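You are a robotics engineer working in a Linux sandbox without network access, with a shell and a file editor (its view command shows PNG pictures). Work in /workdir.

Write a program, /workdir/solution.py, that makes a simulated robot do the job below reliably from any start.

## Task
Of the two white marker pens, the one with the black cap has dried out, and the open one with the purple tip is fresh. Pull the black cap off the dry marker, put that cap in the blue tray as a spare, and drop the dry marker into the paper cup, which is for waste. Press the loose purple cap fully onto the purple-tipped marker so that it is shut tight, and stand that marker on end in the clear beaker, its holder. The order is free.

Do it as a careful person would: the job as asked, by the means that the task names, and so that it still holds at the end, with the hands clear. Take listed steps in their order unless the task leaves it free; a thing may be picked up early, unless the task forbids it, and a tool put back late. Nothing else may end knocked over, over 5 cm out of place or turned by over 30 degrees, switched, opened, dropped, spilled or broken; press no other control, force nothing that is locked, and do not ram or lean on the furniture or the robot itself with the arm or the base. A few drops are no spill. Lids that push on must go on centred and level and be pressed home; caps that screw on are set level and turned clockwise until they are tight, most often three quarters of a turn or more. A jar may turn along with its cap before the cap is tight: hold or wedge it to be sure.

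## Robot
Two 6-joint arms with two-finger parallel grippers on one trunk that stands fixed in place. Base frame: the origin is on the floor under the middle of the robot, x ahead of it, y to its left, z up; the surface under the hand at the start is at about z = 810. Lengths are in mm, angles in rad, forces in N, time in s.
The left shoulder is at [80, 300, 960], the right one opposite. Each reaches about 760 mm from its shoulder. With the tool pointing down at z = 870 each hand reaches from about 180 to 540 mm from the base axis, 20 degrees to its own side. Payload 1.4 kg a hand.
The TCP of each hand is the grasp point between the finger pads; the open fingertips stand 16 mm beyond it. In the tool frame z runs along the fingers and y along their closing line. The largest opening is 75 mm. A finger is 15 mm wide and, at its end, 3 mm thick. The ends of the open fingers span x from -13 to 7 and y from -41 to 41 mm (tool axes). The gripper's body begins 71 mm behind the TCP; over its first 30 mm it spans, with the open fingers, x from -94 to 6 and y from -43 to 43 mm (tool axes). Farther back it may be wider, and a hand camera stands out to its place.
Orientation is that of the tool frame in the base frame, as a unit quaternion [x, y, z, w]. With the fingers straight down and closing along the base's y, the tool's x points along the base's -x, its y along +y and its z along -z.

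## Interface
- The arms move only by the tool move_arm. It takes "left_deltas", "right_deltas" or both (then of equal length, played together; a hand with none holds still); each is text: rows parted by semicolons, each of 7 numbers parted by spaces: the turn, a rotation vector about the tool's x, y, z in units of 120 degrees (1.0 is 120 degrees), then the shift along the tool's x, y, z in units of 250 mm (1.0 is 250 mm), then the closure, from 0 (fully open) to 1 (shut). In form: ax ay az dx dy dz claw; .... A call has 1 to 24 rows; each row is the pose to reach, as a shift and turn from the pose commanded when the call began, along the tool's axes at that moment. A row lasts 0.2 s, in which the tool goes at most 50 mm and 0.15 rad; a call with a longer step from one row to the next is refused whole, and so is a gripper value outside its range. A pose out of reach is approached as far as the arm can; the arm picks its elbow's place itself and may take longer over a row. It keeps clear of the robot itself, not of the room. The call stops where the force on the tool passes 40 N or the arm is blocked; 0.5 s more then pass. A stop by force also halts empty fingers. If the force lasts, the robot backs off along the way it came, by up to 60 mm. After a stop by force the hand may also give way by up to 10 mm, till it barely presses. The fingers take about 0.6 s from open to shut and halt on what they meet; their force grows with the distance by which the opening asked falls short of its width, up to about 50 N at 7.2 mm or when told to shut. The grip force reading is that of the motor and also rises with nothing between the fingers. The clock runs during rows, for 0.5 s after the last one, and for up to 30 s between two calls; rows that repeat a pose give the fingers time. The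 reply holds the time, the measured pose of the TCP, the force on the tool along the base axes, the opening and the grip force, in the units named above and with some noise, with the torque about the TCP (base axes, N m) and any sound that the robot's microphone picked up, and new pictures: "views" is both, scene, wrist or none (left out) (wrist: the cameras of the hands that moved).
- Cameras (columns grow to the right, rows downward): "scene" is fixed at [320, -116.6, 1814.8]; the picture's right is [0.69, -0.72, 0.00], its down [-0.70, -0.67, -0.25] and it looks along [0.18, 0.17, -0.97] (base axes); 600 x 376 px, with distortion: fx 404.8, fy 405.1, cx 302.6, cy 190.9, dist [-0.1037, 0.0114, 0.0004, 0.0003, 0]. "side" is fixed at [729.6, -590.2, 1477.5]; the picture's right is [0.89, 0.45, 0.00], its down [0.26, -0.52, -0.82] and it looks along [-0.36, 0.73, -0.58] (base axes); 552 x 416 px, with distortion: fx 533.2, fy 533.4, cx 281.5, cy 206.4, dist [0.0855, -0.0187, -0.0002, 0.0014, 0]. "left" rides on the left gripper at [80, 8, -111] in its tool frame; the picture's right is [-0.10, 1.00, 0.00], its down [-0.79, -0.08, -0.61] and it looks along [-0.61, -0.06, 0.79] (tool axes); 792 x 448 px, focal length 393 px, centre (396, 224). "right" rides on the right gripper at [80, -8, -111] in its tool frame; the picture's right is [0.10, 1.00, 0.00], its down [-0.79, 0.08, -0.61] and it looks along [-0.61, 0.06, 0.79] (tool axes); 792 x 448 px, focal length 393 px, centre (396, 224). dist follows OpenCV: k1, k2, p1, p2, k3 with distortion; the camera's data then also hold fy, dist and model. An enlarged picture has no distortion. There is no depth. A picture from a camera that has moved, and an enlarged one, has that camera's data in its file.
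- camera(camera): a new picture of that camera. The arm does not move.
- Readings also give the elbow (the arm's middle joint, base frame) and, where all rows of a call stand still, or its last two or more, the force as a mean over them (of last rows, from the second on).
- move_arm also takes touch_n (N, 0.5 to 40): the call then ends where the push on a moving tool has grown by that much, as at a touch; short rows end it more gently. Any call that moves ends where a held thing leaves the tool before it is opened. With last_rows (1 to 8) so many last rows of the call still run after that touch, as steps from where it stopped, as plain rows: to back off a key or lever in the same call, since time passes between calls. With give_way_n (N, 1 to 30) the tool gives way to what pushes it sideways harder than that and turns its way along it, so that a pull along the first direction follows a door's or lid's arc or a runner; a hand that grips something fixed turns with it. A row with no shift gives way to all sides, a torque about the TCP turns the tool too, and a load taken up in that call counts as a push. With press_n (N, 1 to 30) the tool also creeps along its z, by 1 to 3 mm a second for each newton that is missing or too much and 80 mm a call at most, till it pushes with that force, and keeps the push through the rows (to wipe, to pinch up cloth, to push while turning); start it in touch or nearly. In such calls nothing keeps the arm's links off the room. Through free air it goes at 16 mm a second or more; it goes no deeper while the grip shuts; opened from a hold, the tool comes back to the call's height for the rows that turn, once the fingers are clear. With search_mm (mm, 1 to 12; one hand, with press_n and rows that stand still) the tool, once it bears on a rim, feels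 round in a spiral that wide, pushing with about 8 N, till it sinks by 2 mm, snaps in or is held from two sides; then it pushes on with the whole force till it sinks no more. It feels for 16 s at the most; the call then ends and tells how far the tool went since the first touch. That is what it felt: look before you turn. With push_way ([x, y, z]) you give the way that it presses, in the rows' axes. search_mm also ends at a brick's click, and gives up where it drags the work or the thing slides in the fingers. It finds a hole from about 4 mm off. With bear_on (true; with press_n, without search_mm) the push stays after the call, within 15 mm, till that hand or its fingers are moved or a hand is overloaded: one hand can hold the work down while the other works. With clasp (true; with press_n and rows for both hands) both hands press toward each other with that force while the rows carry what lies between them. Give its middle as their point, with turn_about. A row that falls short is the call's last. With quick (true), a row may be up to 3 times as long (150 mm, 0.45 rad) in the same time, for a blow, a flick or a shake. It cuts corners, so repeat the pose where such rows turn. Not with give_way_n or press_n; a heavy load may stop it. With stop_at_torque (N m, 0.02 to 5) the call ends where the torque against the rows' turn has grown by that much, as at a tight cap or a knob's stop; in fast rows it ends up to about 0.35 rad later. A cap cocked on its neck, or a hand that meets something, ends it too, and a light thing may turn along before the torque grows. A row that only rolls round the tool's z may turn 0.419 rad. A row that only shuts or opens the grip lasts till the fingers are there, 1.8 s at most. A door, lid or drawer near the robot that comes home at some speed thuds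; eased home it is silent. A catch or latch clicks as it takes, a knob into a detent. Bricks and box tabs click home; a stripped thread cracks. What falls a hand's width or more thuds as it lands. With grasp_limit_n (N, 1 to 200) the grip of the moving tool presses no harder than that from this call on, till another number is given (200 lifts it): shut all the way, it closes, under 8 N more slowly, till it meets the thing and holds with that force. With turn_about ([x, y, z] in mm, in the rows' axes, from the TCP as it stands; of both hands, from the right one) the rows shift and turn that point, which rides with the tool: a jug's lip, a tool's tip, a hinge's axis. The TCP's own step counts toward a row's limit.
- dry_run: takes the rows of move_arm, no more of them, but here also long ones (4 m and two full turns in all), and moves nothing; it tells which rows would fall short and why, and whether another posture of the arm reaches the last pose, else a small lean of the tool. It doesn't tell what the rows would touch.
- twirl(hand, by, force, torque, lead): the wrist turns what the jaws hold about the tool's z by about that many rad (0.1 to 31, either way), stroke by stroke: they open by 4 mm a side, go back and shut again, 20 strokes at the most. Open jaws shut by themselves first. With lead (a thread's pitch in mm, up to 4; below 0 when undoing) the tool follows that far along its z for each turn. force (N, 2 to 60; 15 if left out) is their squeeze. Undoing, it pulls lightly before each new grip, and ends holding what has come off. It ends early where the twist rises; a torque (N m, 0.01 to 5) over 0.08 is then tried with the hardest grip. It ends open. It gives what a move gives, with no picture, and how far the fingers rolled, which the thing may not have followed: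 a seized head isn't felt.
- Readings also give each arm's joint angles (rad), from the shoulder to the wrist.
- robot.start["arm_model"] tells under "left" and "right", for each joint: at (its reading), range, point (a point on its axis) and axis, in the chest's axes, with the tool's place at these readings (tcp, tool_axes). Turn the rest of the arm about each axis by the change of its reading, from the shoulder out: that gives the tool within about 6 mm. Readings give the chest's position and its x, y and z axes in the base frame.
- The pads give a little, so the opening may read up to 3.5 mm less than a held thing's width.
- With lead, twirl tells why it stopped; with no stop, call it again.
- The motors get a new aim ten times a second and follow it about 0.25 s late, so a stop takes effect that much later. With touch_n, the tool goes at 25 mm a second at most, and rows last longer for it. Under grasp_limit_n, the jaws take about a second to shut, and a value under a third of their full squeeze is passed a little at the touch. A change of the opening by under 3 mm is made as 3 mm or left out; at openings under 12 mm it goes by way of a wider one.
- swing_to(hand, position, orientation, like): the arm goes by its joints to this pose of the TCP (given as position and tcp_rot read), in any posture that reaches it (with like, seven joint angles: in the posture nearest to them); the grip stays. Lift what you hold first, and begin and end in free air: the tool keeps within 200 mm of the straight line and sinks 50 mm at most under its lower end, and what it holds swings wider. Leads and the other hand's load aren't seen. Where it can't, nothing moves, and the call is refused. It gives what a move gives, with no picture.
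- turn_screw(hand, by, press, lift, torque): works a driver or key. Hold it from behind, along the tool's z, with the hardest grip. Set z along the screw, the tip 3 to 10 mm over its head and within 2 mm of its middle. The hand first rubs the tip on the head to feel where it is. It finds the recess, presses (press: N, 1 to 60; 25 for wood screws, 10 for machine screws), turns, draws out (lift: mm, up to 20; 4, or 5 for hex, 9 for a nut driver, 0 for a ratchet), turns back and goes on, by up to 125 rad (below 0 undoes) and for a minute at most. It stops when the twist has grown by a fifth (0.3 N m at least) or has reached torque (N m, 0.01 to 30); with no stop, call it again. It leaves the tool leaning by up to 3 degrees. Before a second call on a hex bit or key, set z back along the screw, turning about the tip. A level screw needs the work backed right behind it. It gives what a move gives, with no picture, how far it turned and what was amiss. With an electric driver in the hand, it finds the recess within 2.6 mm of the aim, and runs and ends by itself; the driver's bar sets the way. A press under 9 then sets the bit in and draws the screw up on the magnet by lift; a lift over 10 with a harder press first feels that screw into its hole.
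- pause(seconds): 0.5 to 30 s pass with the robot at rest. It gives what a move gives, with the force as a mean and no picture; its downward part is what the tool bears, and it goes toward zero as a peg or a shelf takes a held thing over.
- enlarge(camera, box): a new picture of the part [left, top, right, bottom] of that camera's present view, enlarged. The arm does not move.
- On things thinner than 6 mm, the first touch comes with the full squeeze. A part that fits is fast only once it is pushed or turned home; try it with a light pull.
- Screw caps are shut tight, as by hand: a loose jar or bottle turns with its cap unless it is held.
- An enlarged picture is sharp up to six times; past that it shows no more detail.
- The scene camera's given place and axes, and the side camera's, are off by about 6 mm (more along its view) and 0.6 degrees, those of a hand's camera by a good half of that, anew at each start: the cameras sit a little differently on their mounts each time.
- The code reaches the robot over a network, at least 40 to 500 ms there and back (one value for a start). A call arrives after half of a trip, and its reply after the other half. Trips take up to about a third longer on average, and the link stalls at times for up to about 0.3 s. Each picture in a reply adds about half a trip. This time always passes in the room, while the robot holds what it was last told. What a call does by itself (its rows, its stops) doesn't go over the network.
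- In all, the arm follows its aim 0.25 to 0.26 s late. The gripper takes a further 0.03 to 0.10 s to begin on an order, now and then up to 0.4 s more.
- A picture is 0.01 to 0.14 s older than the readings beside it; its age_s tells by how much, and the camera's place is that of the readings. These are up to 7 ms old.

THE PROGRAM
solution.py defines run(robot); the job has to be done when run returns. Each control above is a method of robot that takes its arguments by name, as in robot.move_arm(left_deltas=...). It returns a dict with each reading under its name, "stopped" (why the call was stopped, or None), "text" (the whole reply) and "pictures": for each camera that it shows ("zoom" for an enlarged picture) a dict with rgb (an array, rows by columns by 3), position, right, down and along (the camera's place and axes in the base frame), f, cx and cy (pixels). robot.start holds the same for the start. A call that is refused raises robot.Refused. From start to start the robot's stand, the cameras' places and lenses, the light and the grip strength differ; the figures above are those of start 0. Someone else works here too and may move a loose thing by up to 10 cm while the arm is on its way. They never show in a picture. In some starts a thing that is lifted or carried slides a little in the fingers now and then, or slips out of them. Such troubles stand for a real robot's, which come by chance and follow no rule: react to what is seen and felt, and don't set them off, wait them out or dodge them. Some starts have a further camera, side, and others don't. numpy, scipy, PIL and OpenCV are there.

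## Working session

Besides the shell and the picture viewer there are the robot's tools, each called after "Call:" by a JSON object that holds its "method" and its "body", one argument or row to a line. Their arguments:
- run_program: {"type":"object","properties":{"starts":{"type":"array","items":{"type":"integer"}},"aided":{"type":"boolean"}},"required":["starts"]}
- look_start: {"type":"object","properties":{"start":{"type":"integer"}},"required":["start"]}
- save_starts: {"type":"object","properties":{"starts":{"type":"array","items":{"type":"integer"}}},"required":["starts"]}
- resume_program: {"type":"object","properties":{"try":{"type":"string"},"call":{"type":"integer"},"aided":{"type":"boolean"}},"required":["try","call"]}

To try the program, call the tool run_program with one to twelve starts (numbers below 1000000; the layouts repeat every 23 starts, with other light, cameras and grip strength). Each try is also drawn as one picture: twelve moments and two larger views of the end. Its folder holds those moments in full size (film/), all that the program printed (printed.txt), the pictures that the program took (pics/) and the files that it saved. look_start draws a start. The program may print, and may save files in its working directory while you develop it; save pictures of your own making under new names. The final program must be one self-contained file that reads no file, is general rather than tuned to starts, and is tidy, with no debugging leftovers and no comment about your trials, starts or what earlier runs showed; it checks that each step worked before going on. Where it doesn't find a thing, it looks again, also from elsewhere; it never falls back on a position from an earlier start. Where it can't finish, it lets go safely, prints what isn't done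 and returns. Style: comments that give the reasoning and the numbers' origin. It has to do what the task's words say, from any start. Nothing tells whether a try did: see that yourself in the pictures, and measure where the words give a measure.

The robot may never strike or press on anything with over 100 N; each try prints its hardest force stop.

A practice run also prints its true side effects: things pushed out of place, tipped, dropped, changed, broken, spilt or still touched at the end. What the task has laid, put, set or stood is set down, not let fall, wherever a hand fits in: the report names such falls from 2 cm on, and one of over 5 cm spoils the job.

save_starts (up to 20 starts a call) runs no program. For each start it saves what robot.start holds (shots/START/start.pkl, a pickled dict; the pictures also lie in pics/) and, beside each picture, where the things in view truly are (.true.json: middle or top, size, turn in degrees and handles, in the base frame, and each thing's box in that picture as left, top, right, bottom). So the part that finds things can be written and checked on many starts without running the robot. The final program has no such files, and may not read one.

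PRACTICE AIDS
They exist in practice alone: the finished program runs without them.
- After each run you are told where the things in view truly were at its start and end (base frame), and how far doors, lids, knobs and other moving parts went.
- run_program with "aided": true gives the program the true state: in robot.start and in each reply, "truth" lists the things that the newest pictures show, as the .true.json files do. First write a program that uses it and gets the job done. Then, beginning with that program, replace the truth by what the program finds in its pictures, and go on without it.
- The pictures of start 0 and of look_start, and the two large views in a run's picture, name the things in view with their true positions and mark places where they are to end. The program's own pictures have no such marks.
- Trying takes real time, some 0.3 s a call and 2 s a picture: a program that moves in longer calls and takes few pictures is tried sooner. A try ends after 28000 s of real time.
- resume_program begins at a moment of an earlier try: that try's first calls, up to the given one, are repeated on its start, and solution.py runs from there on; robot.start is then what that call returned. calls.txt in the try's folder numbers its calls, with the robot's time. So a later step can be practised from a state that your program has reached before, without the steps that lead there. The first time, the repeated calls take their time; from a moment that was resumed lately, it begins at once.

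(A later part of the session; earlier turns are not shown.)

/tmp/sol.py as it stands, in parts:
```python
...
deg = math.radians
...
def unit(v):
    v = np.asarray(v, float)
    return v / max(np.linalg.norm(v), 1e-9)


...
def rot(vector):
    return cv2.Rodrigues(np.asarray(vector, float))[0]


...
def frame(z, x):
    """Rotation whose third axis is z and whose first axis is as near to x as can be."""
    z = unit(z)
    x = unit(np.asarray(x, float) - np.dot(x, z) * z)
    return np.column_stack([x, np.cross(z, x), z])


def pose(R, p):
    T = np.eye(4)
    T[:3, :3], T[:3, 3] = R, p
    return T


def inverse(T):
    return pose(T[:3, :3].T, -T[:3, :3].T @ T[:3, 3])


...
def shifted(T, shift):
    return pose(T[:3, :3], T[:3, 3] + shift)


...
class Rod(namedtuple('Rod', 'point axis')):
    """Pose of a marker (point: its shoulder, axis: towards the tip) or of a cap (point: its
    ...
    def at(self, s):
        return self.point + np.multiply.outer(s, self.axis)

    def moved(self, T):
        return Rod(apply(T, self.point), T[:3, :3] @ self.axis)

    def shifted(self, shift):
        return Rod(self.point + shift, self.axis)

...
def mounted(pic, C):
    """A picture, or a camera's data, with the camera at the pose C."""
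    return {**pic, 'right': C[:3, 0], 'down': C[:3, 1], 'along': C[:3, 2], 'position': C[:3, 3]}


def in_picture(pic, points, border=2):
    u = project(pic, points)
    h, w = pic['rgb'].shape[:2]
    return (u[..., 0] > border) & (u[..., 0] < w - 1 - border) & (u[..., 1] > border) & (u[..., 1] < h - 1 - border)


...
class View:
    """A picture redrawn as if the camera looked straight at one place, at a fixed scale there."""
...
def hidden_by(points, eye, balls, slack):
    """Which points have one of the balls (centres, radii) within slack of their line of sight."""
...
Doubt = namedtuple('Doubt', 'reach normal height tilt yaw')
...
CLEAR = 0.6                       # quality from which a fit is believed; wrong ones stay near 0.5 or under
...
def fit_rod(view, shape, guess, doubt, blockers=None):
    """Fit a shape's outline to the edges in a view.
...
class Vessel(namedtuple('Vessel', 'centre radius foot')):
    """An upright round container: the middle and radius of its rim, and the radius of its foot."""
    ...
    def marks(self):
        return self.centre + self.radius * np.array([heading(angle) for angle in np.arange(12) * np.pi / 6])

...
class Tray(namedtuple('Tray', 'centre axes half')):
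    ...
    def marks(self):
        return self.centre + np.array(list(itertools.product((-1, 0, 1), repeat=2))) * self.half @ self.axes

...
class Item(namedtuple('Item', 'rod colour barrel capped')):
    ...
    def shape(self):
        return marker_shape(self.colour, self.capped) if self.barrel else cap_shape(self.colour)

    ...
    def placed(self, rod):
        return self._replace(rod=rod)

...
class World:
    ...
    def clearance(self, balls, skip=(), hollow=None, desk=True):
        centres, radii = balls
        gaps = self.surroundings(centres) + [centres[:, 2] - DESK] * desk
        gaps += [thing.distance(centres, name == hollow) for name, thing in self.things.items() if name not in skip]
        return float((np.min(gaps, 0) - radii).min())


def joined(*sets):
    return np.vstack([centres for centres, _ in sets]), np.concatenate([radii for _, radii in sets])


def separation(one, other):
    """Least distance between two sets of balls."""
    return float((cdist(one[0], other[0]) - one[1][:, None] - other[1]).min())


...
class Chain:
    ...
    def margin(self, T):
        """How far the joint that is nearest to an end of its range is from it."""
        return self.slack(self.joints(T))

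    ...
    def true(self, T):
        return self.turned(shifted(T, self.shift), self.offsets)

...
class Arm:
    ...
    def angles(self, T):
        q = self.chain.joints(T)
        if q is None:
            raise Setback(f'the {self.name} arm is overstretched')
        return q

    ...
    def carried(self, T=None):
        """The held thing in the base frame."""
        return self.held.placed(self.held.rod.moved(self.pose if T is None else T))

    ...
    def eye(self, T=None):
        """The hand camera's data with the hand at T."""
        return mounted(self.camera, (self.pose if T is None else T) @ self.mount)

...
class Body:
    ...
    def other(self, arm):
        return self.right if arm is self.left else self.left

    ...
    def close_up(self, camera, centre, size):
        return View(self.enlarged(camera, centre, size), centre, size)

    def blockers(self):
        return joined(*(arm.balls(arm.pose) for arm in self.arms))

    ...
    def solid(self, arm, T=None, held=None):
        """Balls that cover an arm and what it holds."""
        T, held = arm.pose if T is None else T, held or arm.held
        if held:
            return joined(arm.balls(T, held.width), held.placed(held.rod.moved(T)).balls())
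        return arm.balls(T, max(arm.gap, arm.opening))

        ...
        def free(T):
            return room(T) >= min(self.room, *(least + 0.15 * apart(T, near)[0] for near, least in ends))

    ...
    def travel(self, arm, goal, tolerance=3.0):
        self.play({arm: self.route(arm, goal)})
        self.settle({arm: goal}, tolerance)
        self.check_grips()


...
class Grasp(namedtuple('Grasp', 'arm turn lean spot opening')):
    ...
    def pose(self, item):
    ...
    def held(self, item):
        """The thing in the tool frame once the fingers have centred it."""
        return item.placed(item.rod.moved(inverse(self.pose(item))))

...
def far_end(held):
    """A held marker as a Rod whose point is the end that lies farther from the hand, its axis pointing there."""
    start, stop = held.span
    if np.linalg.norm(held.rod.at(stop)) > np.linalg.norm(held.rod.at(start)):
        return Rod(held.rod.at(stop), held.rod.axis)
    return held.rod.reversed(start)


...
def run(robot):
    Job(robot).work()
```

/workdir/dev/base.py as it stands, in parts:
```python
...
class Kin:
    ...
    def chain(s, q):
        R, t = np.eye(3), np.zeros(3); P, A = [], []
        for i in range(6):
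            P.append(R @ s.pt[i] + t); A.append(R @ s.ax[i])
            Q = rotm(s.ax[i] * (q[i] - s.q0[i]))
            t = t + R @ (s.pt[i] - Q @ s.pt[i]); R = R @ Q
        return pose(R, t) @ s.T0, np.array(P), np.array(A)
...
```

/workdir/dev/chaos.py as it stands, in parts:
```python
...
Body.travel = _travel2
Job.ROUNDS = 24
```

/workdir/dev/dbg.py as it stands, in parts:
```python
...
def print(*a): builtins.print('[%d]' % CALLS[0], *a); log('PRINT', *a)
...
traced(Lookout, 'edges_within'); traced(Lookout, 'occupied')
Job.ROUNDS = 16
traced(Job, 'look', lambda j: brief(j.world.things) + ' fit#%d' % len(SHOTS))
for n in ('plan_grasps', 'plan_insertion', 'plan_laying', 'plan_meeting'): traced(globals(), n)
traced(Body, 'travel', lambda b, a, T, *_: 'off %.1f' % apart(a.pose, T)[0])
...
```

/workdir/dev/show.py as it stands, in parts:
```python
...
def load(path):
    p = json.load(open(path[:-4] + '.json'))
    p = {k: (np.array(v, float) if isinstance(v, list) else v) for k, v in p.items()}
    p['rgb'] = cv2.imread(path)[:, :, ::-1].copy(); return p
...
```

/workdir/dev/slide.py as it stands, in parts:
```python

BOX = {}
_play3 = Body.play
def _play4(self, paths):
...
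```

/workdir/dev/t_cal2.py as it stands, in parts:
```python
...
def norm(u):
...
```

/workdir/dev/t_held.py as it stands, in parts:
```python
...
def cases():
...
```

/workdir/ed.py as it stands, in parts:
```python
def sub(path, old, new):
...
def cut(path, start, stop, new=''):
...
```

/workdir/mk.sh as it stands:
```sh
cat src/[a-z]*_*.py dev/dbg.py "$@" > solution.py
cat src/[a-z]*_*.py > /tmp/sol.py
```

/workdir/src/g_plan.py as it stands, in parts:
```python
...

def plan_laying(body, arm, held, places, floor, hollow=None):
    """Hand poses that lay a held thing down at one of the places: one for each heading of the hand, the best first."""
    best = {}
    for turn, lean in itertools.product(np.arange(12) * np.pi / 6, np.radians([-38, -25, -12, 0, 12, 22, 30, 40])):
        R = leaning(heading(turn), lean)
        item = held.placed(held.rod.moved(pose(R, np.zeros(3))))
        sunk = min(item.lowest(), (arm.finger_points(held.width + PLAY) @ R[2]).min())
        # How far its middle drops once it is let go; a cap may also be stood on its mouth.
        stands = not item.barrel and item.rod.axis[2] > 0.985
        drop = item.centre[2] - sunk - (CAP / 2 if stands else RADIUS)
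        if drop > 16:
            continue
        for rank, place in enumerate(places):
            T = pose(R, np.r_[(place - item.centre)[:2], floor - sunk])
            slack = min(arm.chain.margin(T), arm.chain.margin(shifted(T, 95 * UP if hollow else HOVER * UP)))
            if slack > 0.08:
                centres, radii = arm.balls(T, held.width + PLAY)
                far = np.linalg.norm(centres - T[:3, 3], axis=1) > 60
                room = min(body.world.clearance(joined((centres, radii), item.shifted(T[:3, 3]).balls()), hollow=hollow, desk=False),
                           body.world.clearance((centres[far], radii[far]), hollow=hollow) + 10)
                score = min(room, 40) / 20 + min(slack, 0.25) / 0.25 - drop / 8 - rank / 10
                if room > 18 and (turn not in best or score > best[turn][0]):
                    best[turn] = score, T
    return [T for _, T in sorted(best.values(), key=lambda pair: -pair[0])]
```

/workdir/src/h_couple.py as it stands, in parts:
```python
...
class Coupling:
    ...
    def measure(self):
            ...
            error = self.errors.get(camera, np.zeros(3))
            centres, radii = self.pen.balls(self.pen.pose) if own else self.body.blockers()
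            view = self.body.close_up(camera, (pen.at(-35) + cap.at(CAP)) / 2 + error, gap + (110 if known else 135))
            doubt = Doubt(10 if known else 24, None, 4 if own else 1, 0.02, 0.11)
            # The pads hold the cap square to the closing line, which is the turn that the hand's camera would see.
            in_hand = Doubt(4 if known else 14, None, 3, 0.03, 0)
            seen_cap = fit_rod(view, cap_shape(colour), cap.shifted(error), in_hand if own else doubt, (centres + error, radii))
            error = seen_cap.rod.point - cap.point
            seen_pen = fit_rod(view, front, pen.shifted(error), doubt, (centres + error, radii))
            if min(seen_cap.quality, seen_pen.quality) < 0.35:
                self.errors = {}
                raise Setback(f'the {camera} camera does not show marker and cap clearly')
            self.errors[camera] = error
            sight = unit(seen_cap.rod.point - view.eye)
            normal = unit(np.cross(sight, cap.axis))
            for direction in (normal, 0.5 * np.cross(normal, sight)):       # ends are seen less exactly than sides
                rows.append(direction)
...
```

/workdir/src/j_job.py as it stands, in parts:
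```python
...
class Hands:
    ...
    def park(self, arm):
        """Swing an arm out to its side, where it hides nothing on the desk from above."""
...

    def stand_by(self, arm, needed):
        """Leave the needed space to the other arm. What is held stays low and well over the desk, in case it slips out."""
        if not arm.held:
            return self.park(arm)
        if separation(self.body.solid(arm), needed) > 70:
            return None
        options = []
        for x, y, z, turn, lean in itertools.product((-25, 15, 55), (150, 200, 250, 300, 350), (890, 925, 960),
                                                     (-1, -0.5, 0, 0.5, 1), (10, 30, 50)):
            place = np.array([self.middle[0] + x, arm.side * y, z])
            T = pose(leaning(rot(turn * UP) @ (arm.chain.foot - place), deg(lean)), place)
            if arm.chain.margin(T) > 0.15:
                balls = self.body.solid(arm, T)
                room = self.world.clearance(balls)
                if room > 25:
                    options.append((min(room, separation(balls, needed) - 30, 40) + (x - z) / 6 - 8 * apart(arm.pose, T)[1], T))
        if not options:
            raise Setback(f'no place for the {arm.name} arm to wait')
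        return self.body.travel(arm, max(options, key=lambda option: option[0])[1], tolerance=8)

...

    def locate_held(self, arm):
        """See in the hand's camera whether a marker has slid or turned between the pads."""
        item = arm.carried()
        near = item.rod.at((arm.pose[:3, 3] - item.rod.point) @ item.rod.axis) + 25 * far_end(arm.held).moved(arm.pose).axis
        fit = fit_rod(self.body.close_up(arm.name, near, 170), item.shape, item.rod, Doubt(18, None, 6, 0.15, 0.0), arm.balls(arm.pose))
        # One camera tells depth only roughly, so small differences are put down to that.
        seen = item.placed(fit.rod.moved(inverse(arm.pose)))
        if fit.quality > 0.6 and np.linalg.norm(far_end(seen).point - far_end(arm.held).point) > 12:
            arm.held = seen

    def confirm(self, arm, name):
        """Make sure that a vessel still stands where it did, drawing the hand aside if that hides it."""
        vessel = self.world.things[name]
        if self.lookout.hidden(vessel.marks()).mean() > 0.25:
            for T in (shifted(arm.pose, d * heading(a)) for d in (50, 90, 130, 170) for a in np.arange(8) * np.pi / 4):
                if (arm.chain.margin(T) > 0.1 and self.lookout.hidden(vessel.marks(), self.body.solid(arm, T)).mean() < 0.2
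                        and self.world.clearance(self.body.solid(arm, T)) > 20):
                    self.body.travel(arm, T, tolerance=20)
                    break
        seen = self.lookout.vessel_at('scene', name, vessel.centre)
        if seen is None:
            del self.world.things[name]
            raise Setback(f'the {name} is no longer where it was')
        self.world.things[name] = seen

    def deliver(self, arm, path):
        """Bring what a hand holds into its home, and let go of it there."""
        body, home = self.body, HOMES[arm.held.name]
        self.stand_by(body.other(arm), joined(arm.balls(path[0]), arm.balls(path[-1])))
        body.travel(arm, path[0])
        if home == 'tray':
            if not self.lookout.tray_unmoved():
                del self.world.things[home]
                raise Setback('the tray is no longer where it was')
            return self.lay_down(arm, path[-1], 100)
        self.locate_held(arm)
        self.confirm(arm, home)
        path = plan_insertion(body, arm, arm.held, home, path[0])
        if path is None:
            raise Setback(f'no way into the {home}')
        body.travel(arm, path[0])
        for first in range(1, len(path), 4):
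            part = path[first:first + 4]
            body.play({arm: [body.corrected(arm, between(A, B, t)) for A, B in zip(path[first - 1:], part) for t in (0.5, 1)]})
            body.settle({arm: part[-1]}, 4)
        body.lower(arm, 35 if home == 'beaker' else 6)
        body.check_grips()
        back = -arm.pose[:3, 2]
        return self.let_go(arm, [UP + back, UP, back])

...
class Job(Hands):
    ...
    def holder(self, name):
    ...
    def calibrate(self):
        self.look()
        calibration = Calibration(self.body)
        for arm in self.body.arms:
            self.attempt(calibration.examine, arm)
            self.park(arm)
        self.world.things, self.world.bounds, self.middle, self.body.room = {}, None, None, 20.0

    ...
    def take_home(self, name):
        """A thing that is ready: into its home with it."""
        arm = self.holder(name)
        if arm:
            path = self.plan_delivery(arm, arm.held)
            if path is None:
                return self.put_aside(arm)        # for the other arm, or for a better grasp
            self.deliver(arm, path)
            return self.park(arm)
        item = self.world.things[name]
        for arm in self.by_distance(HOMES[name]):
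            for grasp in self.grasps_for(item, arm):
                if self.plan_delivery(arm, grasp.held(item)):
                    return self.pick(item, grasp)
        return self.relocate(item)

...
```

```bash
cd /workdir && cat > dev/t_held2.py <<'E'
import sys; sys.path.insert(0,'dev')
from t_held import *
doubts = Doubt(6, None, 3, 0.03, 0), Doubt(18, None, 3, 0.03, 0), Doubt(18, None, 3, 0.3, 0.11)
C=sorted(cases(),key=lambda c:c[2].colour)
for d,pic,it0,bl in C:
    s=d[5:]+' '+it0.colour[0]
    for slide,turn in ((0,0),(12,0),(-12,0),(0,20),(0,-20)):
        g=it0.rod.at(-it0.rod.point@it0.rod.axis); R=rot([0,deg(turn),0])
        it=it0.placed(Rod(g+R@(it0.rod.at(slide)-g),R@it0.rod.axis))
        near=g+25*far_end(it).axis
        v=View(pic,near,170)
        fits=[fit_rod(v,it.shape,it.rod,doubt,bl) for doubt in doubts]
        k=int(np.argmax([f.quality-0.12*k for k,f in enumerate(fits)]))
        r=it.placed(fits[k].rod) if k and fits[k].quality>CLEAR else it
        s+=' | %s k%d %3.0f->%3.0f'%(' '.join('%2d'%min(99,100*f.quality) for f in fits),k,*[np.linalg.norm(far_end(x).point-far_end(it0).point) for x in (it,r)])
    print(s)
E
python dev/t_held2.py
```

```text
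029_start11 b | 99 99 99 k0   0->  0 | 96 96 93 k0  12-> 12 | 30 39 39 k0  12-> 12 | 86 90 90 k0  34-> 34 | 25 27 26 k0  34-> 34
029_start13 b | 96 96 96 k0   0->  0 | 80 90 90 k0  12-> 12 | 42 60 60 k1  12->  4 | 83 83 99 k0  34-> 34 | 27 27 27 k0  34-> 34
029_start14 b | 96 96 99 k0   0->  0 | 93 93 86 k0  12-> 12 | 76 75 70 k0  12-> 12 | 76 73 80 k0  34-> 34 | 82 81 86 k0  34-> 34
029_start15 b | 93 96 96 k0   0->  0 | 96 86 96 k0  12-> 12 | 29 33 30 k0  12-> 12 | 73 73 83 k0  34-> 34 | 27 25 26 k0  34-> 34
030_start12 b | 90 90 96 k0   0->  0 | 90 86 96 k0  12-> 12 | 27 27 27 k0  12-> 12 | 66 63 90 k0  34-> 34 | 24 23 28 k0  34-> 34
030_start16 b | 93 93 93 k0   0->  0 | 93 93 90 k0  12-> 12 | 97 97 85 k0  12-> 12 | 86 93 99 k0  34-> 34 | 73 46 91 k0  34-> 34
030_start17 b | 93 93 93 k0   0->  0 | 70 73 73 k0  12-> 12 | 88 80 76 k0  12-> 12 | 73 80 76 k0  34-> 34 | 81 82 86 k0  34-> 34
030_start18 b | 93 96 99 k0   0->  0 | 93 96 99 k0  12-> 12 | 99 99 99 k0  12-> 12 | 76 83 93 k0  34-> 34 | 81 81 84 k0  34-> 34
030_start19 b | 99 99 99 k0   0->  0 | 96 96 93 k0  12-> 12 | 89 99 99 k0  12-> 12 | 83 73 99 k0  34-> 34 | 82 67 86 k0  34-> 34
030_start3 b | 93 93 93 k0   0->  0 | 93 96 96 k0  12-> 12 | 28 65 59 k1  12->  4 | 66 70 66 k0  34-> 34 | 49 47 65 k0  34-> 34
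029_start11 p | 85 85 76 k0   0->  0 | 52 86 86 k1  12->  2 | 78 83 76 k0  12-> 12 | 54 58 80 k2  44-> 17 | 21 31 58 k2  44-> 44
029_start13 p | 80 83 81 k0   0->  0 | 80 76 80 k0  12-> 12 | 70 85 88 k1  12->  4 | 67 64 83 k0  44-> 44 | 49 49 54 k0  44-> 44
029_start14 p | 84 84 84 k0   0->  0 | 83 83 84 k0  12-> 12 | 59 86 87 k1  12->  3 | 74 74 86 k0  44-> 44 | 53 53 53 k0  44-> 44
029_start15 p | 85 85 91 k0   0->  0 | 53 82 85 k1  12->  4 | 74 80 87 k0  12-> 12 | 69 69 70 k0  44-> 44 | 49 53 62 k0  44-> 44
030_start12 p | 96 96 80 k0   0->  0 | 88 88 81 k0  12-> 12 | 66 96 98 k1  12->  5 | 79 80 97 k0  44-> 44 | 51 51 56 k0  44-> 44
030_start16 p | 73 70 70 k0   0->  0 | 43 72 62 k1  12->  3 | 64 58 74 k0  12-> 12 | 73 72 77 k0  44-> 44 | 37 35 50 k0  44-> 44
030_start17 p | 80 80 84 k0   0->  0 | 56 78 93 k2  12-> 21 | 80 73 83 k0  12-> 12 | 81 74 72 k0  44-> 44 | 55 53 52 k0  44-> 44
030_start18 p | 94 94 89 k0   0->  0 | 90 88 83 k0  12-> 12 | 65 94 86 k1  12->  6 | 74 84 95 k0  44-> 44 | 40 55 56 k1  44-> 44
030_start19 p | 99 99 82 k0   0->  0 | 46 97 88 k1  12->  3 | 75 93 97 k1  12->  3 | 80 80 97 k0  44-> 44 | 53 49 54 k0  44-> 44
030_start3 p | 84 84 83 k0   0->  0 | 50 79 74 k1  12->  3 | 76 92 96 k1  12->  1 | 75 78 83 k0  44-> 44 | 51 51 53 k0  44-> 44
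```

```bash
cd /workdir && cat ed.py && python - <<'E'
from ed import *
cut('j', '    def locate_held(self, arm):', '    def confirm(self', '''    def locate_held(self, arm):
        """See from the side, with the other hand's camera, whether a marker has slid or turned between the pads."""
        item = arm.carried()
        view = self.body.close_up(self.body.other(arm).name, item.centre, 200)
        fit = fit_rod(view, item.shape, item.rod, Doubt(28, arm.pose[:3, 1], 6, 0.02, 0.4), self.body.blockers())
        seen = item.placed(fit.rod.moved(inverse(arm.pose)))
        # Up to about 12 mm are put down to what is left of the two arms' errors.
        if fit.quality > CLEAR and np.linalg.norm(far_end(seen).point - far_end(arm.held).point) > 12:
            arm.held = seen

''')
sub('j', '''        self.stand_by(body.other(arm), joined(arm.balls(path[0]), arm.balls(path[-1])))
        body.travel(arm, path[0])
''', '''        other, needed = body.other(arm), joined(body.solid(arm, path[0]), body.solid(arm, path[-1]))
        vantage = None if other.held or home == 'tray' else plan_vantage(body, arm, path[0], needed)
        if vantage is None:
            self.stand_by(other, needed)
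        else:
            body.travel(other, vantage, tolerance=20)
        body.travel(arm, path[0])
''')
sub('j', '''        self.locate_held(arm)
        self.confirm(arm, home)
''', '''        if vantage is not None:
            self.locate_held(arm)
        self.confirm(arm, home)
''')
sub('j', '''            self.deliver(arm, path)
            return self.park(arm)
''', '''            self.deliver(arm, path)
            return self.park_free_arms()
''')
sub('j', '''    def stand_by(self, arm, needed):''', '''    def park_free_arms(self):
        for arm in self.body.arms:
            if not arm.held:
                self.park(arm)

    def stand_by(self, arm, needed):''')
sub('j', '''        for arm in self.body.arms:
            if arm.held and arm.held.barrel:
                self.locate_held(arm)
''', '')
sub('g', '''def plan_laying(body''', '''def plan_vantage(body, holder, T, needed):
    """A pose from which the other hand's camera sees what a hand at T holds from the side, or None.

    That hand stays clear of the needed space (balls), and does not hide it from above.
    """
    arm, item, random = body.other(holder), holder.carried(T), body.random
    taken, found = joined(needed, body.solid(holder)), []
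    for _ in range(3000):
        sight = unit(random.choice((-1, 1)) * T[:3, 1] + random.uniform(-0.5, 0.5, 3))
        C = pose(frame(sight + random.uniform(-0.5, 0.5, 3), random.normal(size=3)), item.centre - random.uniform(250, 400) * sight)
        if arm.chain.margin(C @ inverse(arm.mount)) > 0.15 and in_picture(mounted(arm.camera, C), item.marks(), 45).all():
            found.append(C @ inverse(arm.mount))
    for vantage in sorted(found, key=lambda vantage: np.abs(arm.angles(vantage) - arm.angles(arm.command)).sum()):
        balls = body.solid(arm, vantage)
        if (body.world.clearance(balls) > 40 and separation(balls, taken) > 70
                and not hidden_by(item.marks(), arm.eye(vantage)['position'], balls, 20).any()
                and not hidden_by(item.marks(), body.overhead['position'], balls, 80).any()):
            return vantage
    return None


def plan_laying(body''')
sub('g', "That hand stays clear of the needed space (balls), and does not hide it from above.", "That hand stays clear of the needed space (balls), and leaves the sight from above free.")
sub('h', "seen_pen = fit_rod(view, front, pen.shifted(error), doubt, (centres + error, radii))",
 "seen_pen = fit_rod(view, front, pen.shifted(error), doubt._replace(yaw=0.11 if known else 0.22), (centres + error, radii))")
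sub('dev/dbg.py', "'plan_laying', 'plan_meeting'", "'plan_laying', 'plan_meeting', 'plan_vantage'")
sub('dev/dbg.py', "Job.ROUNDS = 16\n", "Job.ROUNDS = 24\n")
E
sed -n '/def deliver/,/def hand_over/p' src/j_job.py | head -24; sh mk.sh dev/truth.py dev/slide.py && python -c "import solution"
```

```text
def sub(path, old, new):
    path = path if '/' in path else 'src/' + [f for f in __import__('os').listdir('src') if f.startswith(path + '_')][0]
    s = open(path).read(); assert s.count(old) == 1, (path, old, s.count(old)); open(path, 'w').write(s.replace(old, new))
def cut(path, start, stop, new=''):
    path = path if '/' in path else 'src/' + [f for f in __import__('os').listdir('src') if f.startswith(path + '_')][0]
    s = open(path).read(); assert s.count(start) == 1, (path, start, s.count(start)); a = s.index(start); b = s.index(stop, a + 1) if stop else len(s)
    open(path, 'w').write(s[:a] + new + s[b:])
    def deliver(self, arm, path):
        """Bring what a hand holds into its home, and let go of it there."""
        body, home = self.body, HOMES[arm.held.name]
        other, needed = body.other(arm), joined(body.solid(arm, path[0]), body.solid(arm, path[-1]))
        vantage = None if other.held or home == 'tray' else plan_vantage(body, arm, path[0], needed)
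        if vantage is None:
            self.stand_by(other, needed)
        else:
            body.travel(other, vantage, tolerance=20)
        body.travel(arm, path[0])
        if home == 'tray':
            if not self.lookout.tray_unmoved():
                del self.world.things[home]
                raise Setback('the tray is no longer where it was')
            return self.lay_down(arm, path[-1], 100)
        if vantage is not None:
            self.locate_held(arm)
        self.confirm(arm, home)
        path = plan_insertion(body, arm, arm.held, home, path[0])
        if path is None:
            raise Setback(f'no way into the {home}')
        body.travel(arm, path[0])
        for first in range(1, len(path), 4):
            part = path[first:first + 4]
```

Call:
{"method": "run_program", "body": {
  "starts": [20,21,22,23],
  "aided": true
}}

```text
start 20: the program ran to its end; ended at 561 s after 280 calls; force stops 0; side effects: none; picture: runs/031_start20/film.png
truly, at the start (base frame, mm): marker middle [420.0, 161.0, 819.0], turned 0.0 degrees; paper cup middle [570.0, 110.0, 866.0], turned 0.0 degrees; marker middle [450.0, -89.0, 819.0], turned 0.0 degrees; beaker middle [510.0, -170.0, 875.0], turned 0.0 degrees; experiment module middle [540.0, -390.0, 860.0], turned 0.0 degrees; first desk right drawer middle [492.0, -230.0, 691.0], slid to 0.0 (shut 0.0, open 320.0); marker cap middle [420.0, 108.0, 819.0], turned 0.0 degrees; parts tray middle [500.0, 430.0, 845.0], turned 90.0 degrees; marker cap middle [410.0, 70.0, 831.0], turned 0.0 degrees; first desk left drawer middle [492.0, 370.0, 691.0], slid to 0.0 (shut 0.0, open 320.0); first power console direct voltage knob middle [701.0, -280.0, 930.0], turned to 0.0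 degrees (shut 0.0, open 240.0); first power console direct current switch middle [705.0, -180.0, 910.0], turned to -7.0 degrees (shut -7.0, open 7.0); first power console voltage knob middle [701.0, 330.0, 925.0], turned to -0.0 degrees (shut 0.0, open 228.0)
truly, at the end (base frame, mm): marker middle [420.0, 161.0, 819.0], turned 0.0 degrees; paper cup middle [570.0, 110.0, 866.0], turned 0.0 degrees; marker middle [511.0, -170.0, 873.0], turned 21.0 degrees; beaker middle [510.0, -170.0, 875.0], turned 0.0 degrees; parts tray middle [500.0, 430.0, 845.0], turned 90.0 degrees; experiment module middle [540.0, -390.0, 860.0], turned 0.0 degrees; fuse holder middle [409.0, -347.0, 680.0], turned -90.0 degrees; first desk left drawer middle [492.0, 370.0, 691.0], slid to 0.0 (shut 0.0, open 320.0)
truly, parts that move: first desk right drawer slides from 0 (shut) to 320 (open) mm: 0 at the start, 0 to 0 on the way, 0 at the end; first desk left drawer slides from 0 (shut) to 320 (open) mm: 0 at the start, 0 to 0 on the way, 0 at the end; first power console direct voltage knob turns from 0 (shut) to 240 (open) degrees: 0 at the start, 0 to 0 on the way, 0 at the end; first power console direct current switch turns from -7 (shut) to 7 (open) degrees: -7 at the start, -7 to -7 on the way, -7 at the end; first power console voltage knob turns from 0 (shut) to 228 (open) degrees: -0 at the start, -0 to -0 on the way, -0 at the end; first voltmeter input switch turns from -7 (shut) to 7 (open) degrees: -7 at the start, -7 to -7 on the way, -7 at the end; first reverse contactor plunger slides from 0 (shut) to 5 (open) mm: -0 at the start, -0 to -0 on the way, -0 at the end; first contactor module reverse button slides from 0 (shut) to 3 (open) mm: -0 at the start, -0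 to -0 on the way, -0 at the end
[226] Setback: not found: tray
[253] Setback: not found: tray
[280] Setback: not found: tray
[280] The purple marker is in the beaker.
[280] NOT DONE: the black cap is not seen in the tray.
[280] NOT DONE: the black marker is not seen in the cup.

start 21: the program ran to its end; ended at 484 s after 308 calls; force stops 0; side effects: none; picture: runs/031_start21/film.png
truly, at the start (base frame, mm): marker middle [420.0, 161.0, 819.0], turned 0.0 degrees; paper cup middle [570.0, 110.0, 866.0], turned 0.0 degrees; marker middle [450.0, -89.0, 819.0], turned 0.0 degrees; beaker middle [510.0, -170.0, 875.0], turned 0.0 degrees; experiment module middle [540.0, -390.0, 860.0], turned 0.0 degrees; first desk right drawer middle [492.0, -230.0, 691.0], slid to 0.0 (shut 0.0, open 320.0); marker cap middle [420.0, 108.0, 819.0], turned 0.0 degrees; parts tray middle [500.0, 430.0, 845.0], turned 90.0 degrees; marker cap middle [410.0, 70.0, 831.0], turned 0.0 degrees; first desk left drawer middle [492.0, 370.0, 691.0], slid to 0.0 (shut 0.0, open 320.0); first power console direct voltage knob middle [701.0, -280.0, 930.0], turned to 0.0 degrees (shut 0.0, open 240.0); first power console direct current switch middle [705.0, -180.0, 910.0], turned to -7.0 degrees (shut -7.0, open 7.0); first power console voltage knob middle [701.0, 330.0, 925.0], turned to -0.0 degrees (shut 0.0, open 228.0)
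truly, at the end (base frame, mm): marker middle [578.0, 126.0, 872.0], turned -49.0 degrees; paper cup middle [569.0, 109.0, 866.0], turned 0.0 degrees; marker middle [511.0, -169.0, 873.0], turned -33.0 degrees; beaker middle [510.0, -170.0, 875.0], turned 0.0 degrees; parts tray middle [500.0, 430.0, 845.0], turned 90.0 degrees; marker cap middle [504.0, 423.0, 823.0], turned 179.0 degrees; experiment module middle [540.0, -390.0, 860.0], turned 0.0 degrees; first desk left drawer middle [492.0, 370.0, 691.0], slid to 0.0 (shut 0.0, open 320.0)
truly, parts that move: first desk right drawer slides from 0 (shut) to 320 (open) mm: 0 at the start, 0 to 0 on the way, 0 at the end; first desk left drawer slides from 0 (shut) to 320 (open) mm: 0 at the start, 0 to 0 on the way, 0 at the end; first power console direct voltage knob turns from 0 (shut) to 240 (open) degrees: 0 at the start, 0 to 0 on the way, 0 at the end; first power console direct current switch turns from -7 (shut) to 7 (open) degrees: -7 at the start, -7 to -7 on the way, -7 at the end; first power console voltage knob turns from 0 (shut) to 228 (open) degrees: -0 at the start, -0 to -0 on the way, -0 at the end; first voltmeter input switch turns from -7 (shut) to 7 (open) degrees: -7 at the start, -7 to -7 on the way, -7 at the end; first reverse contactor plunger slides from 0 (shut) to 5 (open) mm: -0 at the start, -0 to -0 on the way, -0 at the end; first power console start button slides from 0 (shut) to 3 (open) mm: -0 at the start, -0 to -0 on the way, -0 at the end
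[308] The purple marker is in the beaker.
[308] The black cap is in the tray.
[308] The black marker is in the cup.

start 22: the program ran to its end; ended at 531 s after 308 calls; force stops 0; side effects: none; picture: runs/031_start22/film.png
truly, at the start (base frame, mm): marker middle [370.0, 161.0, 819.0], turned 0.0 degrees; paper cup middle [520.0, 110.0, 866.0], turned 0.0 degrees; marker middle [400.0, -89.0, 819.0], turned 0.0 degrees; beaker middle [460.0, -170.0, 875.0], turned 0.0 degrees; parts tray middle [450.0, 430.0, 845.0], turned 90.0 degrees; marker cap middle [370.0, 108.0, 819.0], turned 0.0 degrees; experiment module middle [490.0, -390.0, 860.0], turned 0.0 degrees; first desk left drawer middle [442.0, 370.0, 691.0], slid to 0.0 (shut 0.0, open 320.0); marker cap middle [360.0, 70.0, 831.0], turned 0.0 degrees; first desk right drawer middle [442.0, -230.0, 691.0], slid to 0.0 (shut 0.0, open 320.0); first power console voltage knob middle [651.0, 330.0, 925.0], turned to -0.0 degrees (shut 0.0, open 228.0); first power console start button middle [655.0, 522.0, 890.0], slid to -0.0 (shut 0.0, open 3.0); first power console direct voltage knob middle [651.0, -280.0, 930.0], turned to 0.0 degrees (shut 0.0, open 240.0); first power console direct current switch middle [655.0, -180.0, 910.0], turned to -7.0 degrees (shut -7.0, open 7.0); first power console stop button middle [655.0, 580.0, 890.0], slid to -0.0 (shut 0.0, open 3.0); first power console emergency stop button middle [630.0, 645.0, 890.0], slid to 0.0 (shut 0.0, open 8.0)
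truly, at the end (base frame, mm): marker middle [525.0, 126.0, 872.0], turned -11.0 degrees; paper cup middle [520.0, 109.0, 866.0], turned 0.0 degrees; marker middle [456.0, -170.0, 873.0], turned -70.0 degrees; beaker middle [460.0, -170.0, 875.0], turned 0.0 degrees; parts tray middle [450.0, 430.0, 845.0], turned 90.0 degrees; marker cap middle [446.0, 419.0, 823.0], turned 0.0 degrees; experiment module middle [490.0, -390.0, 860.0], turned 0.0 degrees; first desk left drawer middle [442.0, 370.0, 691.0], slid to 0.0 (shut 0.0, open 320.0); marker cap middle [456.0, -170.0, 926.0], turned -37.0 degrees
truly, parts that move: first desk left drawer slides from 0 (shut) to 320 (open) mm: 0 at the start, 0 to 0 on the way, 0 at the end; first desk right drawer slides from 0 (shut) to 320 (open) mm: 0 at the start, 0 to 0 on the way, 0 at the end; first power console voltage knob turns from 0 (shut) to 228 (open) degrees: -0 at the start, -0 to -0 on the way, -0 at the end; first power console start button slides from 0 (shut) to 3 (open) mm: -0 at the start, -0 to -0 on the way, -0 at the end; first power console direct voltage knob turns from 0 (shut) to 240 (open) degrees: 0 at the start, 0 to 0 on the way, 0 at the end; first power console direct current switch turns from -7 (shut) to 7 (open) degrees: -7 at the start, -7 to -7 on the way, -7 at the end; first power console stop button slides from 0 (shut) to 3 (open) mm: -0 at the start, -0 to -0 on the way, -0 at the end; first power console emergency stop button slides from 0 (shut) to 8 (open) mm: 0 at the start, 0 to 0 on the way, 0 at the end
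[308] The purple marker is in the beaker.
[308] The black cap is in the tray.
[308] The black marker is in the cup.

start 23: the program ran to its end; ended at 518 s after 316 calls; force stops 0; side effects: none; picture: runs/031_start23/film.png
truly, at the start (base frame, mm): marker middle [470.0, 161.0, 819.0], turned 0.0 degrees; paper cup middle [620.0, 110.0, 866.0], turned 0.0 degrees; marker middle [500.0, -89.0, 819.0], turned 0.0 degrees; beaker middle [560.0, -170.0, 875.0], turned 0.0 degrees; parts tray middle [550.0, 430.0, 845.0], turned 90.0 degrees; experiment module middle [590.0, -390.0, 860.0], turned 0.0 degrees; marker cap middle [470.0, 108.0, 819.0], turned 0.0 degrees; marker cap middle [460.0, 70.0, 831.0], turned 0.0 degrees; first desk right drawer middle [542.0, -230.0, 691.0], slid to 0.0 (shut 0.0, open 320.0); first desk left drawer middle [542.0, 370.0, 691.0], slid to 0.0 (shut 0.0, open 320.0); first power console voltage knob middle [751.0, 330.0, 925.0], turned to -0.0 degrees (shut 0.0, open 228.0); first power console direct voltage knob middle [751.0, -280.0, 930.0], turned to 0.0 degrees (shut 0.0, open 240.0); first power console direct current switch middle [755.0, -180.0, 910.0], turned to -7.0 degrees (shut -7.0, open 7.0); first power console start button middle [755.0, 522.0, 890.0], slid to -0.0 (shut 0.0, open 3.0)
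truly, at the end (base frame, mm): marker middle [626.0, 125.0, 872.0], turned -54.0 degrees; paper cup middle [619.0, 109.0, 866.0], turned 0.0 degrees; marker middle [560.0, -166.0, 873.0], turned 4.0 degrees; beaker middle [560.0, -170.0, 875.0], turned 0.0 degrees; parts tray middle [550.0, 430.0, 845.0], turned 90.0 degrees; marker cap middle [546.0, 438.0, 823.0], turned 90.0 degrees; fuse holder middle [459.0, -347.0, 680.0], turned -90.0 degrees; experiment module middle [590.0, -390.0, 860.0], turned 0.0 degrees
truly, parts that move: first desk right drawer slides from 0 (shut) to 320 (open) mm: 0 at the start, 0 to 0 on the way, 0 at the end; first desk left drawer slides from 0 (shut) to 320 (open) mm: 0 at the start, 0 to 0 on the way, 0 at the end; first power console voltage knob turns from 0 (shut) to 228 (open) degrees: -0 at the start, -0 to -0 on the way, -0 at the end; first power console direct voltage knob turns from 0 (shut) to 240 (open) degrees: 0 at the start, 0 to 0 on the way, 0 at the end; first power console direct current switch turns from -7 (shut) to 7 (open) degrees: -7 at the start, -7 to -7 on the way, -7 at the end; first power console start button slides from 0 (shut) to 3 (open) mm: -0 at the start, -0 to -0 on the way, -0 at the end; first reverse contactor plunger slides from 0 (shut) to 5 (open) mm: -0 at the start, -0 to -0 on the way, -0 at the end; first power console stop button slides from 0 (shut) to 3 (open) mm: -0 at the start, -0 to -0 on the way, -0 at the end
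[316] The purple marker is in the beaker.
[316] The black cap is in the tray.
[316] The black marker is in the cup.
```

```bash
cd /workdir && grep "/locate_held\|plan_vantage\|TRUE.*locate_held" runs/031*/trace.txt | sed 's/  */ /g; s/runs.031_//; s/.trace.txt//' | cut -c1-150; python - <<'E'
import re,glob,subprocess
fs=[]
for d in sorted(glob.glob('runs/031*')):
    for l in open(d+'/trace.txt'):
        if '/locate_held' in l: fs.append(d+'/fit%03d.png'%int(l.split('#')[1]))
subprocess.run(['python','mont.py','v/m.png','4','320']+fs+[sorted(glob.glob('runs/031_start20/pics/*_scene.png'))[1]])
E
```

```text
start20:[190 607s] plan_vantage right T[ 476.9 -181.4 1084.7] z[ 0.55 0.41 -0.73] x[-0.46 -0.58 -0.68] -> T[ 350.8 55. 1108.7] z[ 0.37 -0.63 -0.68] x[
start20:[198 658s] TRUE before locate_held right purple marker: off(tool) [ 2.1 3.3 -4. ] tilt believed 15 true 15 cap off [ 2.5 3.2 -3.9] len 52.8 ax
start20:[199 661s] /locate_held -> None purple marker+ [13.6 1. 31.7] [-0.5 -0. -0.87] fit#54
start20:[200 663s] TRUE locate_held right purple marker: off(tool) [ 2.1 3.3 -4. ] tilt believed 15 true 15 cap off [ 2.5 3.2 -3.9] len 52.8 axis true
start21:[144 452s] plan_vantage right T[ 476.6 -188.2 1089. ] z[ 0.32 0.54 -0.77] x[-0.06 -0.8 -0.59] -> T[ 301.7 -3.6 1004.9] z[ 0.75 -0.18 -0.64] x[
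start21:[150 497s] TRUE before locate_held right purple marker: off(tool) [-2.6 4.1 -9.3] tilt believed 15 true 15 cap off [-2.4 4.1 -9.1] len 52.8 ax
start21:[151 499s] /locate_held -> None purple marker+ [ 6. 0.7 26.4] [-0.51 0. -0.86] fit#47
start21:[152 502s] TRUE locate_held right purple marker: off(tool) [2.8 4.2 2.6] tilt believed 15 true 15 cap off [3.5 4. 2.5] len 52.8 axis true [-0.
start21:[252 766s] plan_vantage right T[ 566.3 107.2 1045.4] z[ 0.71 0.5 -0.5 ] x[-0.41 -0.29 -0.87] -> T[ 417.1 266.3 1044. ] z[ 0.41 -0.46 -0.79] x[
start21:[257 792s] TRUE before locate_held right black marker: off(tool) [-3. 4.5 4.8] tilt believed 0 true 179
start21:[258 793s] /locate_held -> None black marker [59.8 0. 38.3] [0.87 0. 0.5 ] fit#57
start21:[259 795s] TRUE locate_held right black marker: off(tool) [-3. 4.5 4.8] tilt believed 0 true 179
start22:[148 496s] plan_vantage right T[ 452.7 -170.7 1086.7] z[ 0.45 0.15 -0.88] x[-0.83 -0.28 -0.48] -> T[ 329.3 26.3 1103.8] z[ 0.13 -0.7 -0.7 ] x[
start22:[153 528s] TRUE before locate_held right purple marker: off(tool) [ 3.7 4.4 -3.6] tilt believed 0 true 1 cap off [ 4. 4.4 -3.8] len 53.0 axis 
start22:[154 530s] /locate_held -> None purple marker+ [ 8.3 -0.7 30.9] [-0.48 0. -0.88] fit#46
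start22:[155 533s] TRUE locate_held right purple marker: off(tool) [ 3.7 4.4 -3.6] tilt believed 0 true 1 cap off [ 4. 4.4 -3.8] len 53.0 axis true [-
start22:[252 806s] plan_vantage right T[ 520. 106.9 1045.4] z[ 0.27 0.82 -0.5 ] x[-0.15 -0.48 -0.87] -> T[ 389.3 299.3 1053.2] z[ 0.57 -0.51 -0.64] x[
start22:[257 836s] TRUE before locate_held right black marker: off(tool) [2.2 1.9 5.1] tilt believed 0 true 178
start22:[258 838s] /locate_held -> None black marker [59.8 0. 38.3] [0.87 0. 0.5 ] fit#56
start22:[259 840s] TRUE locate_held right black marker: off(tool) [2.2 1.9 5.1] tilt believed 0 true 178
start23:[163 529s] plan_vantage right T[ 523.3 -181.7 1089.6] z[ 0.55 0.4 -0.73] x[-0.47 -0.58 -0.67] -> T[ 359.1 28.1 1016.8] z[ 0.4 -0.75 -0.53] x[ 
start23:[168 555s] TRUE before locate_held right purple marker: off(tool) [ 4.5 3. -14.3] tilt believed 15 true 14 cap off [ 4.2 3. -13.8] len 52.7 ax
start23:[169 557s] /locate_held -> None purple marker+ [16.8 -1.8 25.1] [-0.5 0. -0.86] fit#48
start23:[170 560s] TRUE locate_held right purple marker: off(tool) [-0. 4.1 0.1] tilt believed 14 true 14 cap off [0.6 4. 0.1] len 52.7 axis true [-0.
start23:[263 817s] plan_vantage right T[ 597.1 95.9 1041.2] z[ 0.77 0.58 -0.26] x[-0.21 -0.16 -0.97] -> T[ 491.9 301.5 1092.4] z[ 0.76 0.03 -0.65] x[-
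start23:[268 846s] TRUE before locate_held right black marker: off(tool) [ 1.2 1.6 -0.3] tilt believed 15 true 167
start23:[269 847s] /locate_held -> None black marker [59.8 0. 38.3] [0.87 0. 0.5 ] fit#57
start23:[270 850s] TRUE locate_held right black marker: off(tool) [ 1.2 1.6 -0.3] tilt believed 15 true 167
```

View /workdir/v/m.png

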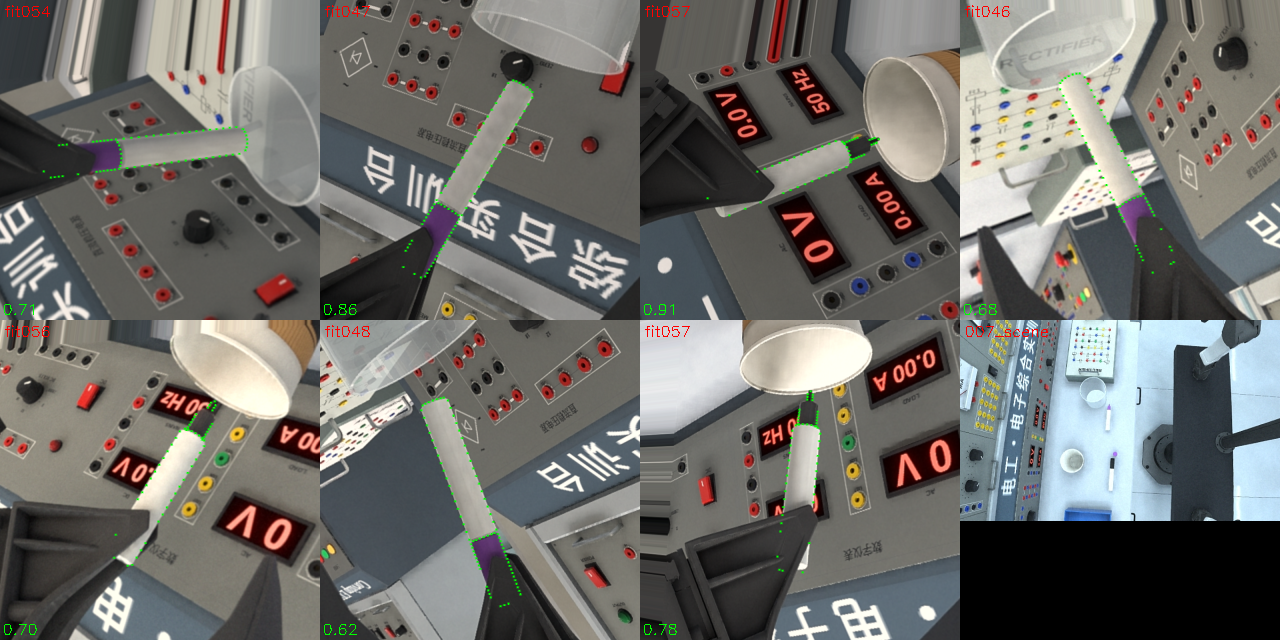

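Call:
{"method": "save_starts", "body": {
  "starts": [40,41,42,43,44,45,46,47,48,49,50,51,52,53,54,55,56,57,58,59]
}}

```text
shots/40: start.pkl, pics/000_scene.true.json, pics/000_right.true.json, pics/000_left.true.json, pics/000_side.true.json
shots/41: start.pkl, pics/000_scene.true.json, pics/000_right.true.json, pics/000_left.true.json, pics/000_side.true.json
shots/42: start.pkl, pics/000_scene.true.json, pics/000_right.true.json, pics/000_left.true.json, pics/000_side.true.json
shots/43: start.pkl, pics/000_scene.true.json, pics/000_right.true.json, pics/000_left.true.json, pics/000_side.true.json
shots/44: start.pkl, pics/000_scene.true.json, pics/000_right.true.json, pics/000_left.true.json, pics/000_side.true.json
shots/45: start.pkl, pics/000_scene.true.json, pics/000_right.true.json, pics/000_left.true.json, pics/000_side.true.json
shots/46: start.pkl, pics/000_scene.true.json, pics/000_right.true.json, pics/000_left.true.json, pics/000_side.true.json
shots/47: start.pkl, pics/000_scene.true.json, pics/000_right.true.json, pics/000_left.true.json, pics/000_side.true.json
shots/48: start.pkl, pics/000_scene.true.json, pics/000_right.true.json, pics/000_left.true.json, pics/000_side.true.json
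shots/49: start.pkl, pics/000_scene.true.json, pics/000_right.true.json, pics/000_left.true.json, pics/000_side.true.json
shots/50: start.pkl, pics/000_scene.true.json, pics/000_right.true.json, pics/000_left.true.json, pics/000_side.true.json
shots/51: start.pkl, pics/000_scene.true.json, pics/000_right.true.json, pics/000_left.true.json, pics/000_side.true.json
shots/52: start.pkl, pics/000_scene.true.json, pics/000_right.true.json, pics/000_left.true.json, pics/000_side.true.json
shots/53: start.pkl, pics/000_scene.true.json, pics/000_right.true.json, pics/000_left.true.json, pics/000_side.true.json
shots/54: start.pkl, pics/000_scene.true.json, pics/000_right.true.json, pics/000_left.true.json, pics/000_side.true.json
shots/55: start.pkl, pics/000_scene.true.json, pics/000_right.true.json, pics/000_left.true.json, pics/000_side.true.json
shots/56: start.pkl, pics/000_scene.true.json, pics/000_right.true.json, pics/000_left.true.json, pics/000_side.true.json
shots/57: start.pkl, pics/000_scene.true.json, pics/000_right.true.json, pics/000_left.true.json, pics/000_side.true.json
shots/58: start.pkl, pics/000_scene.true.json, pics/000_right.true.json, pics/000_left.true.json, pics/000_side.true.json
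shots/59: start.pkl, pics/000_scene.true.json, pics/000_right.true.json, pics/000_left.true.json, pics/000_side.true.json
```

```bash
cd /workdir && cat > dev/t_fov.py <<'E'
import sys,glob,json,pickle,os
sys.path.insert(0,'/tmp')
from sol import *
np.set_printoptions(precision=2,suppress=True,linewidth=170)
for s in sorted(int(d) for d in os.listdir('shots')):
    if len(sys.argv)>1 and s<int(sys.argv[1]): continue
    st=pickle.load(open(f'shots/{s}/start.pkl','rb')); pic=st['pictures']['scene']
    th=json.load(open(f'shots/{s}/pics/000_left.true.json'))['things']+json.load(open(f'shots/{s}/pics/000_scene.true.json'))['things']
    b=next(np.array(t['centre']) for t in th if t['name']=='beaker'); off=np.r_[b[:2]-[560,-170],0]
    g=np.array([(x,y,880) for x in np.linspace(460,640,7) for y in np.linspace(300,560,27)])+off
    def vis(p): return in_picture(pic,p).mean()
    cup=Vessel(np.array([620,110,922.])+off,44,31); bk=Vessel(np.array([560,-170,940.])+off,50,50)
    v=[vis(g),vis(cup.marks()),vis(bk.marks()),vis(cup._replace(radius=144).marks()),vis(bk._replace(radius=150).marks()),vis(np.array([(x,y,819) for x in (400,470,570) for y in (-250,-150,0,220,320)])+off),vis(np.array([(x,y,z) for x in (450,540) for y in (-70,90) for z in (870,1000)])+off*[1,0,0])]
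    if min(v)<0.99: print(s,off[:2],pic['position'],round(pic['f']),pic['rgb'].shape[:2],'tray,cup,beaker,cup+,beaker+,items,meet',np.array(v),'side' in st['pictures'] and round(in_picture(st['pictures']['side'],g).mean(),2))
E
python dev/t_fov.py | sed 's/tray,cup,beaker,cup+,beaker+,items,meet//'
```

```text
1 [-50. -50.] [ 497.4   93.8 1829.6] 414 (376, 600)  [0.33 1.   1.   1.   1.   1.   1.  ] 0.08
18 [-50.   0.] [ 507.3 -184.5 1809.1] 460 (376, 600)  [1.   1.   1.   1.   0.75 1.   1.  ] 0.13
20 [-50.   0.] [ 386.6  126.3 1826.6] 451 (376, 600)  [0.06 1.   1.   1.   1.   0.87 1.  ] 0.37
24 [-50. -50.] [ 490.8 -220.  1803.2] 439 (376, 600)  [1.   1.   1.   1.   0.75 1.   1.  ] 0.05
29 [0. 0.] [ 498.4 -250.  1788.5] 464 (376, 600)  [0.87 1.   1.   1.   0.83 1.   1.  ] 0.24
31 [-50.   0.] [ 387.3  114.5 1829.6] 457 (376, 600)  [0.06 1.   1.   1.   1.   0.87 1.  ] 0.99
35 [0. 0.] [ 397.7  104.4 1825.4] 380 (376, 600)  [0.82 1.   1.   1.   1.   1.   1.  ] 1.0
36 [-50. -50.] [ 360.4   47.5 1837.3] 377 (376, 600)  [0.88 1.   1.   1.   1.   1.   1.  ] 0.31
40 [-100.    0.] [ 358.6  194.9 1808.4] 435 (376, 600)  [0.02 1.   1.   1.   1.   0.87 1.  ] 1.0
46 [0. 0.] [ 492.3  292.4 1770.8] 409 (376, 600)  [0.03 1.   1.   1.   1.   0.87 1.  ] 1.0
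47 [-50. -50.] [ 363.9 -207.7 1812.5] 464 (376, 600)  [0.69 1.   1.   1.   0.92 1.   1.  ] 1.0
50 [-50. -50.] [ 489.  -174.4 1813.6] 428 (376, 600)  [1.   1.   1.   1.   0.75 1.   1.  ] 1.0
51 [-50.   0.] [ 572.9  142.1 1803.4] 389 (376, 600)  [0.57 1.   1.   1.   1.   1.   1.  ] 1.0
52 [0. 0.] [ 415.5  165.3 1814.1] 413 (376, 600)  [0.24 1.   1.   1.   1.   1.   1.  ] 1.0
59 [-50. -50.] [ 448.8  224.7 1801.8] 437 (376, 600)  [0.03 1.   1.   1.   1.   0.93 1.  ] 1.0
```

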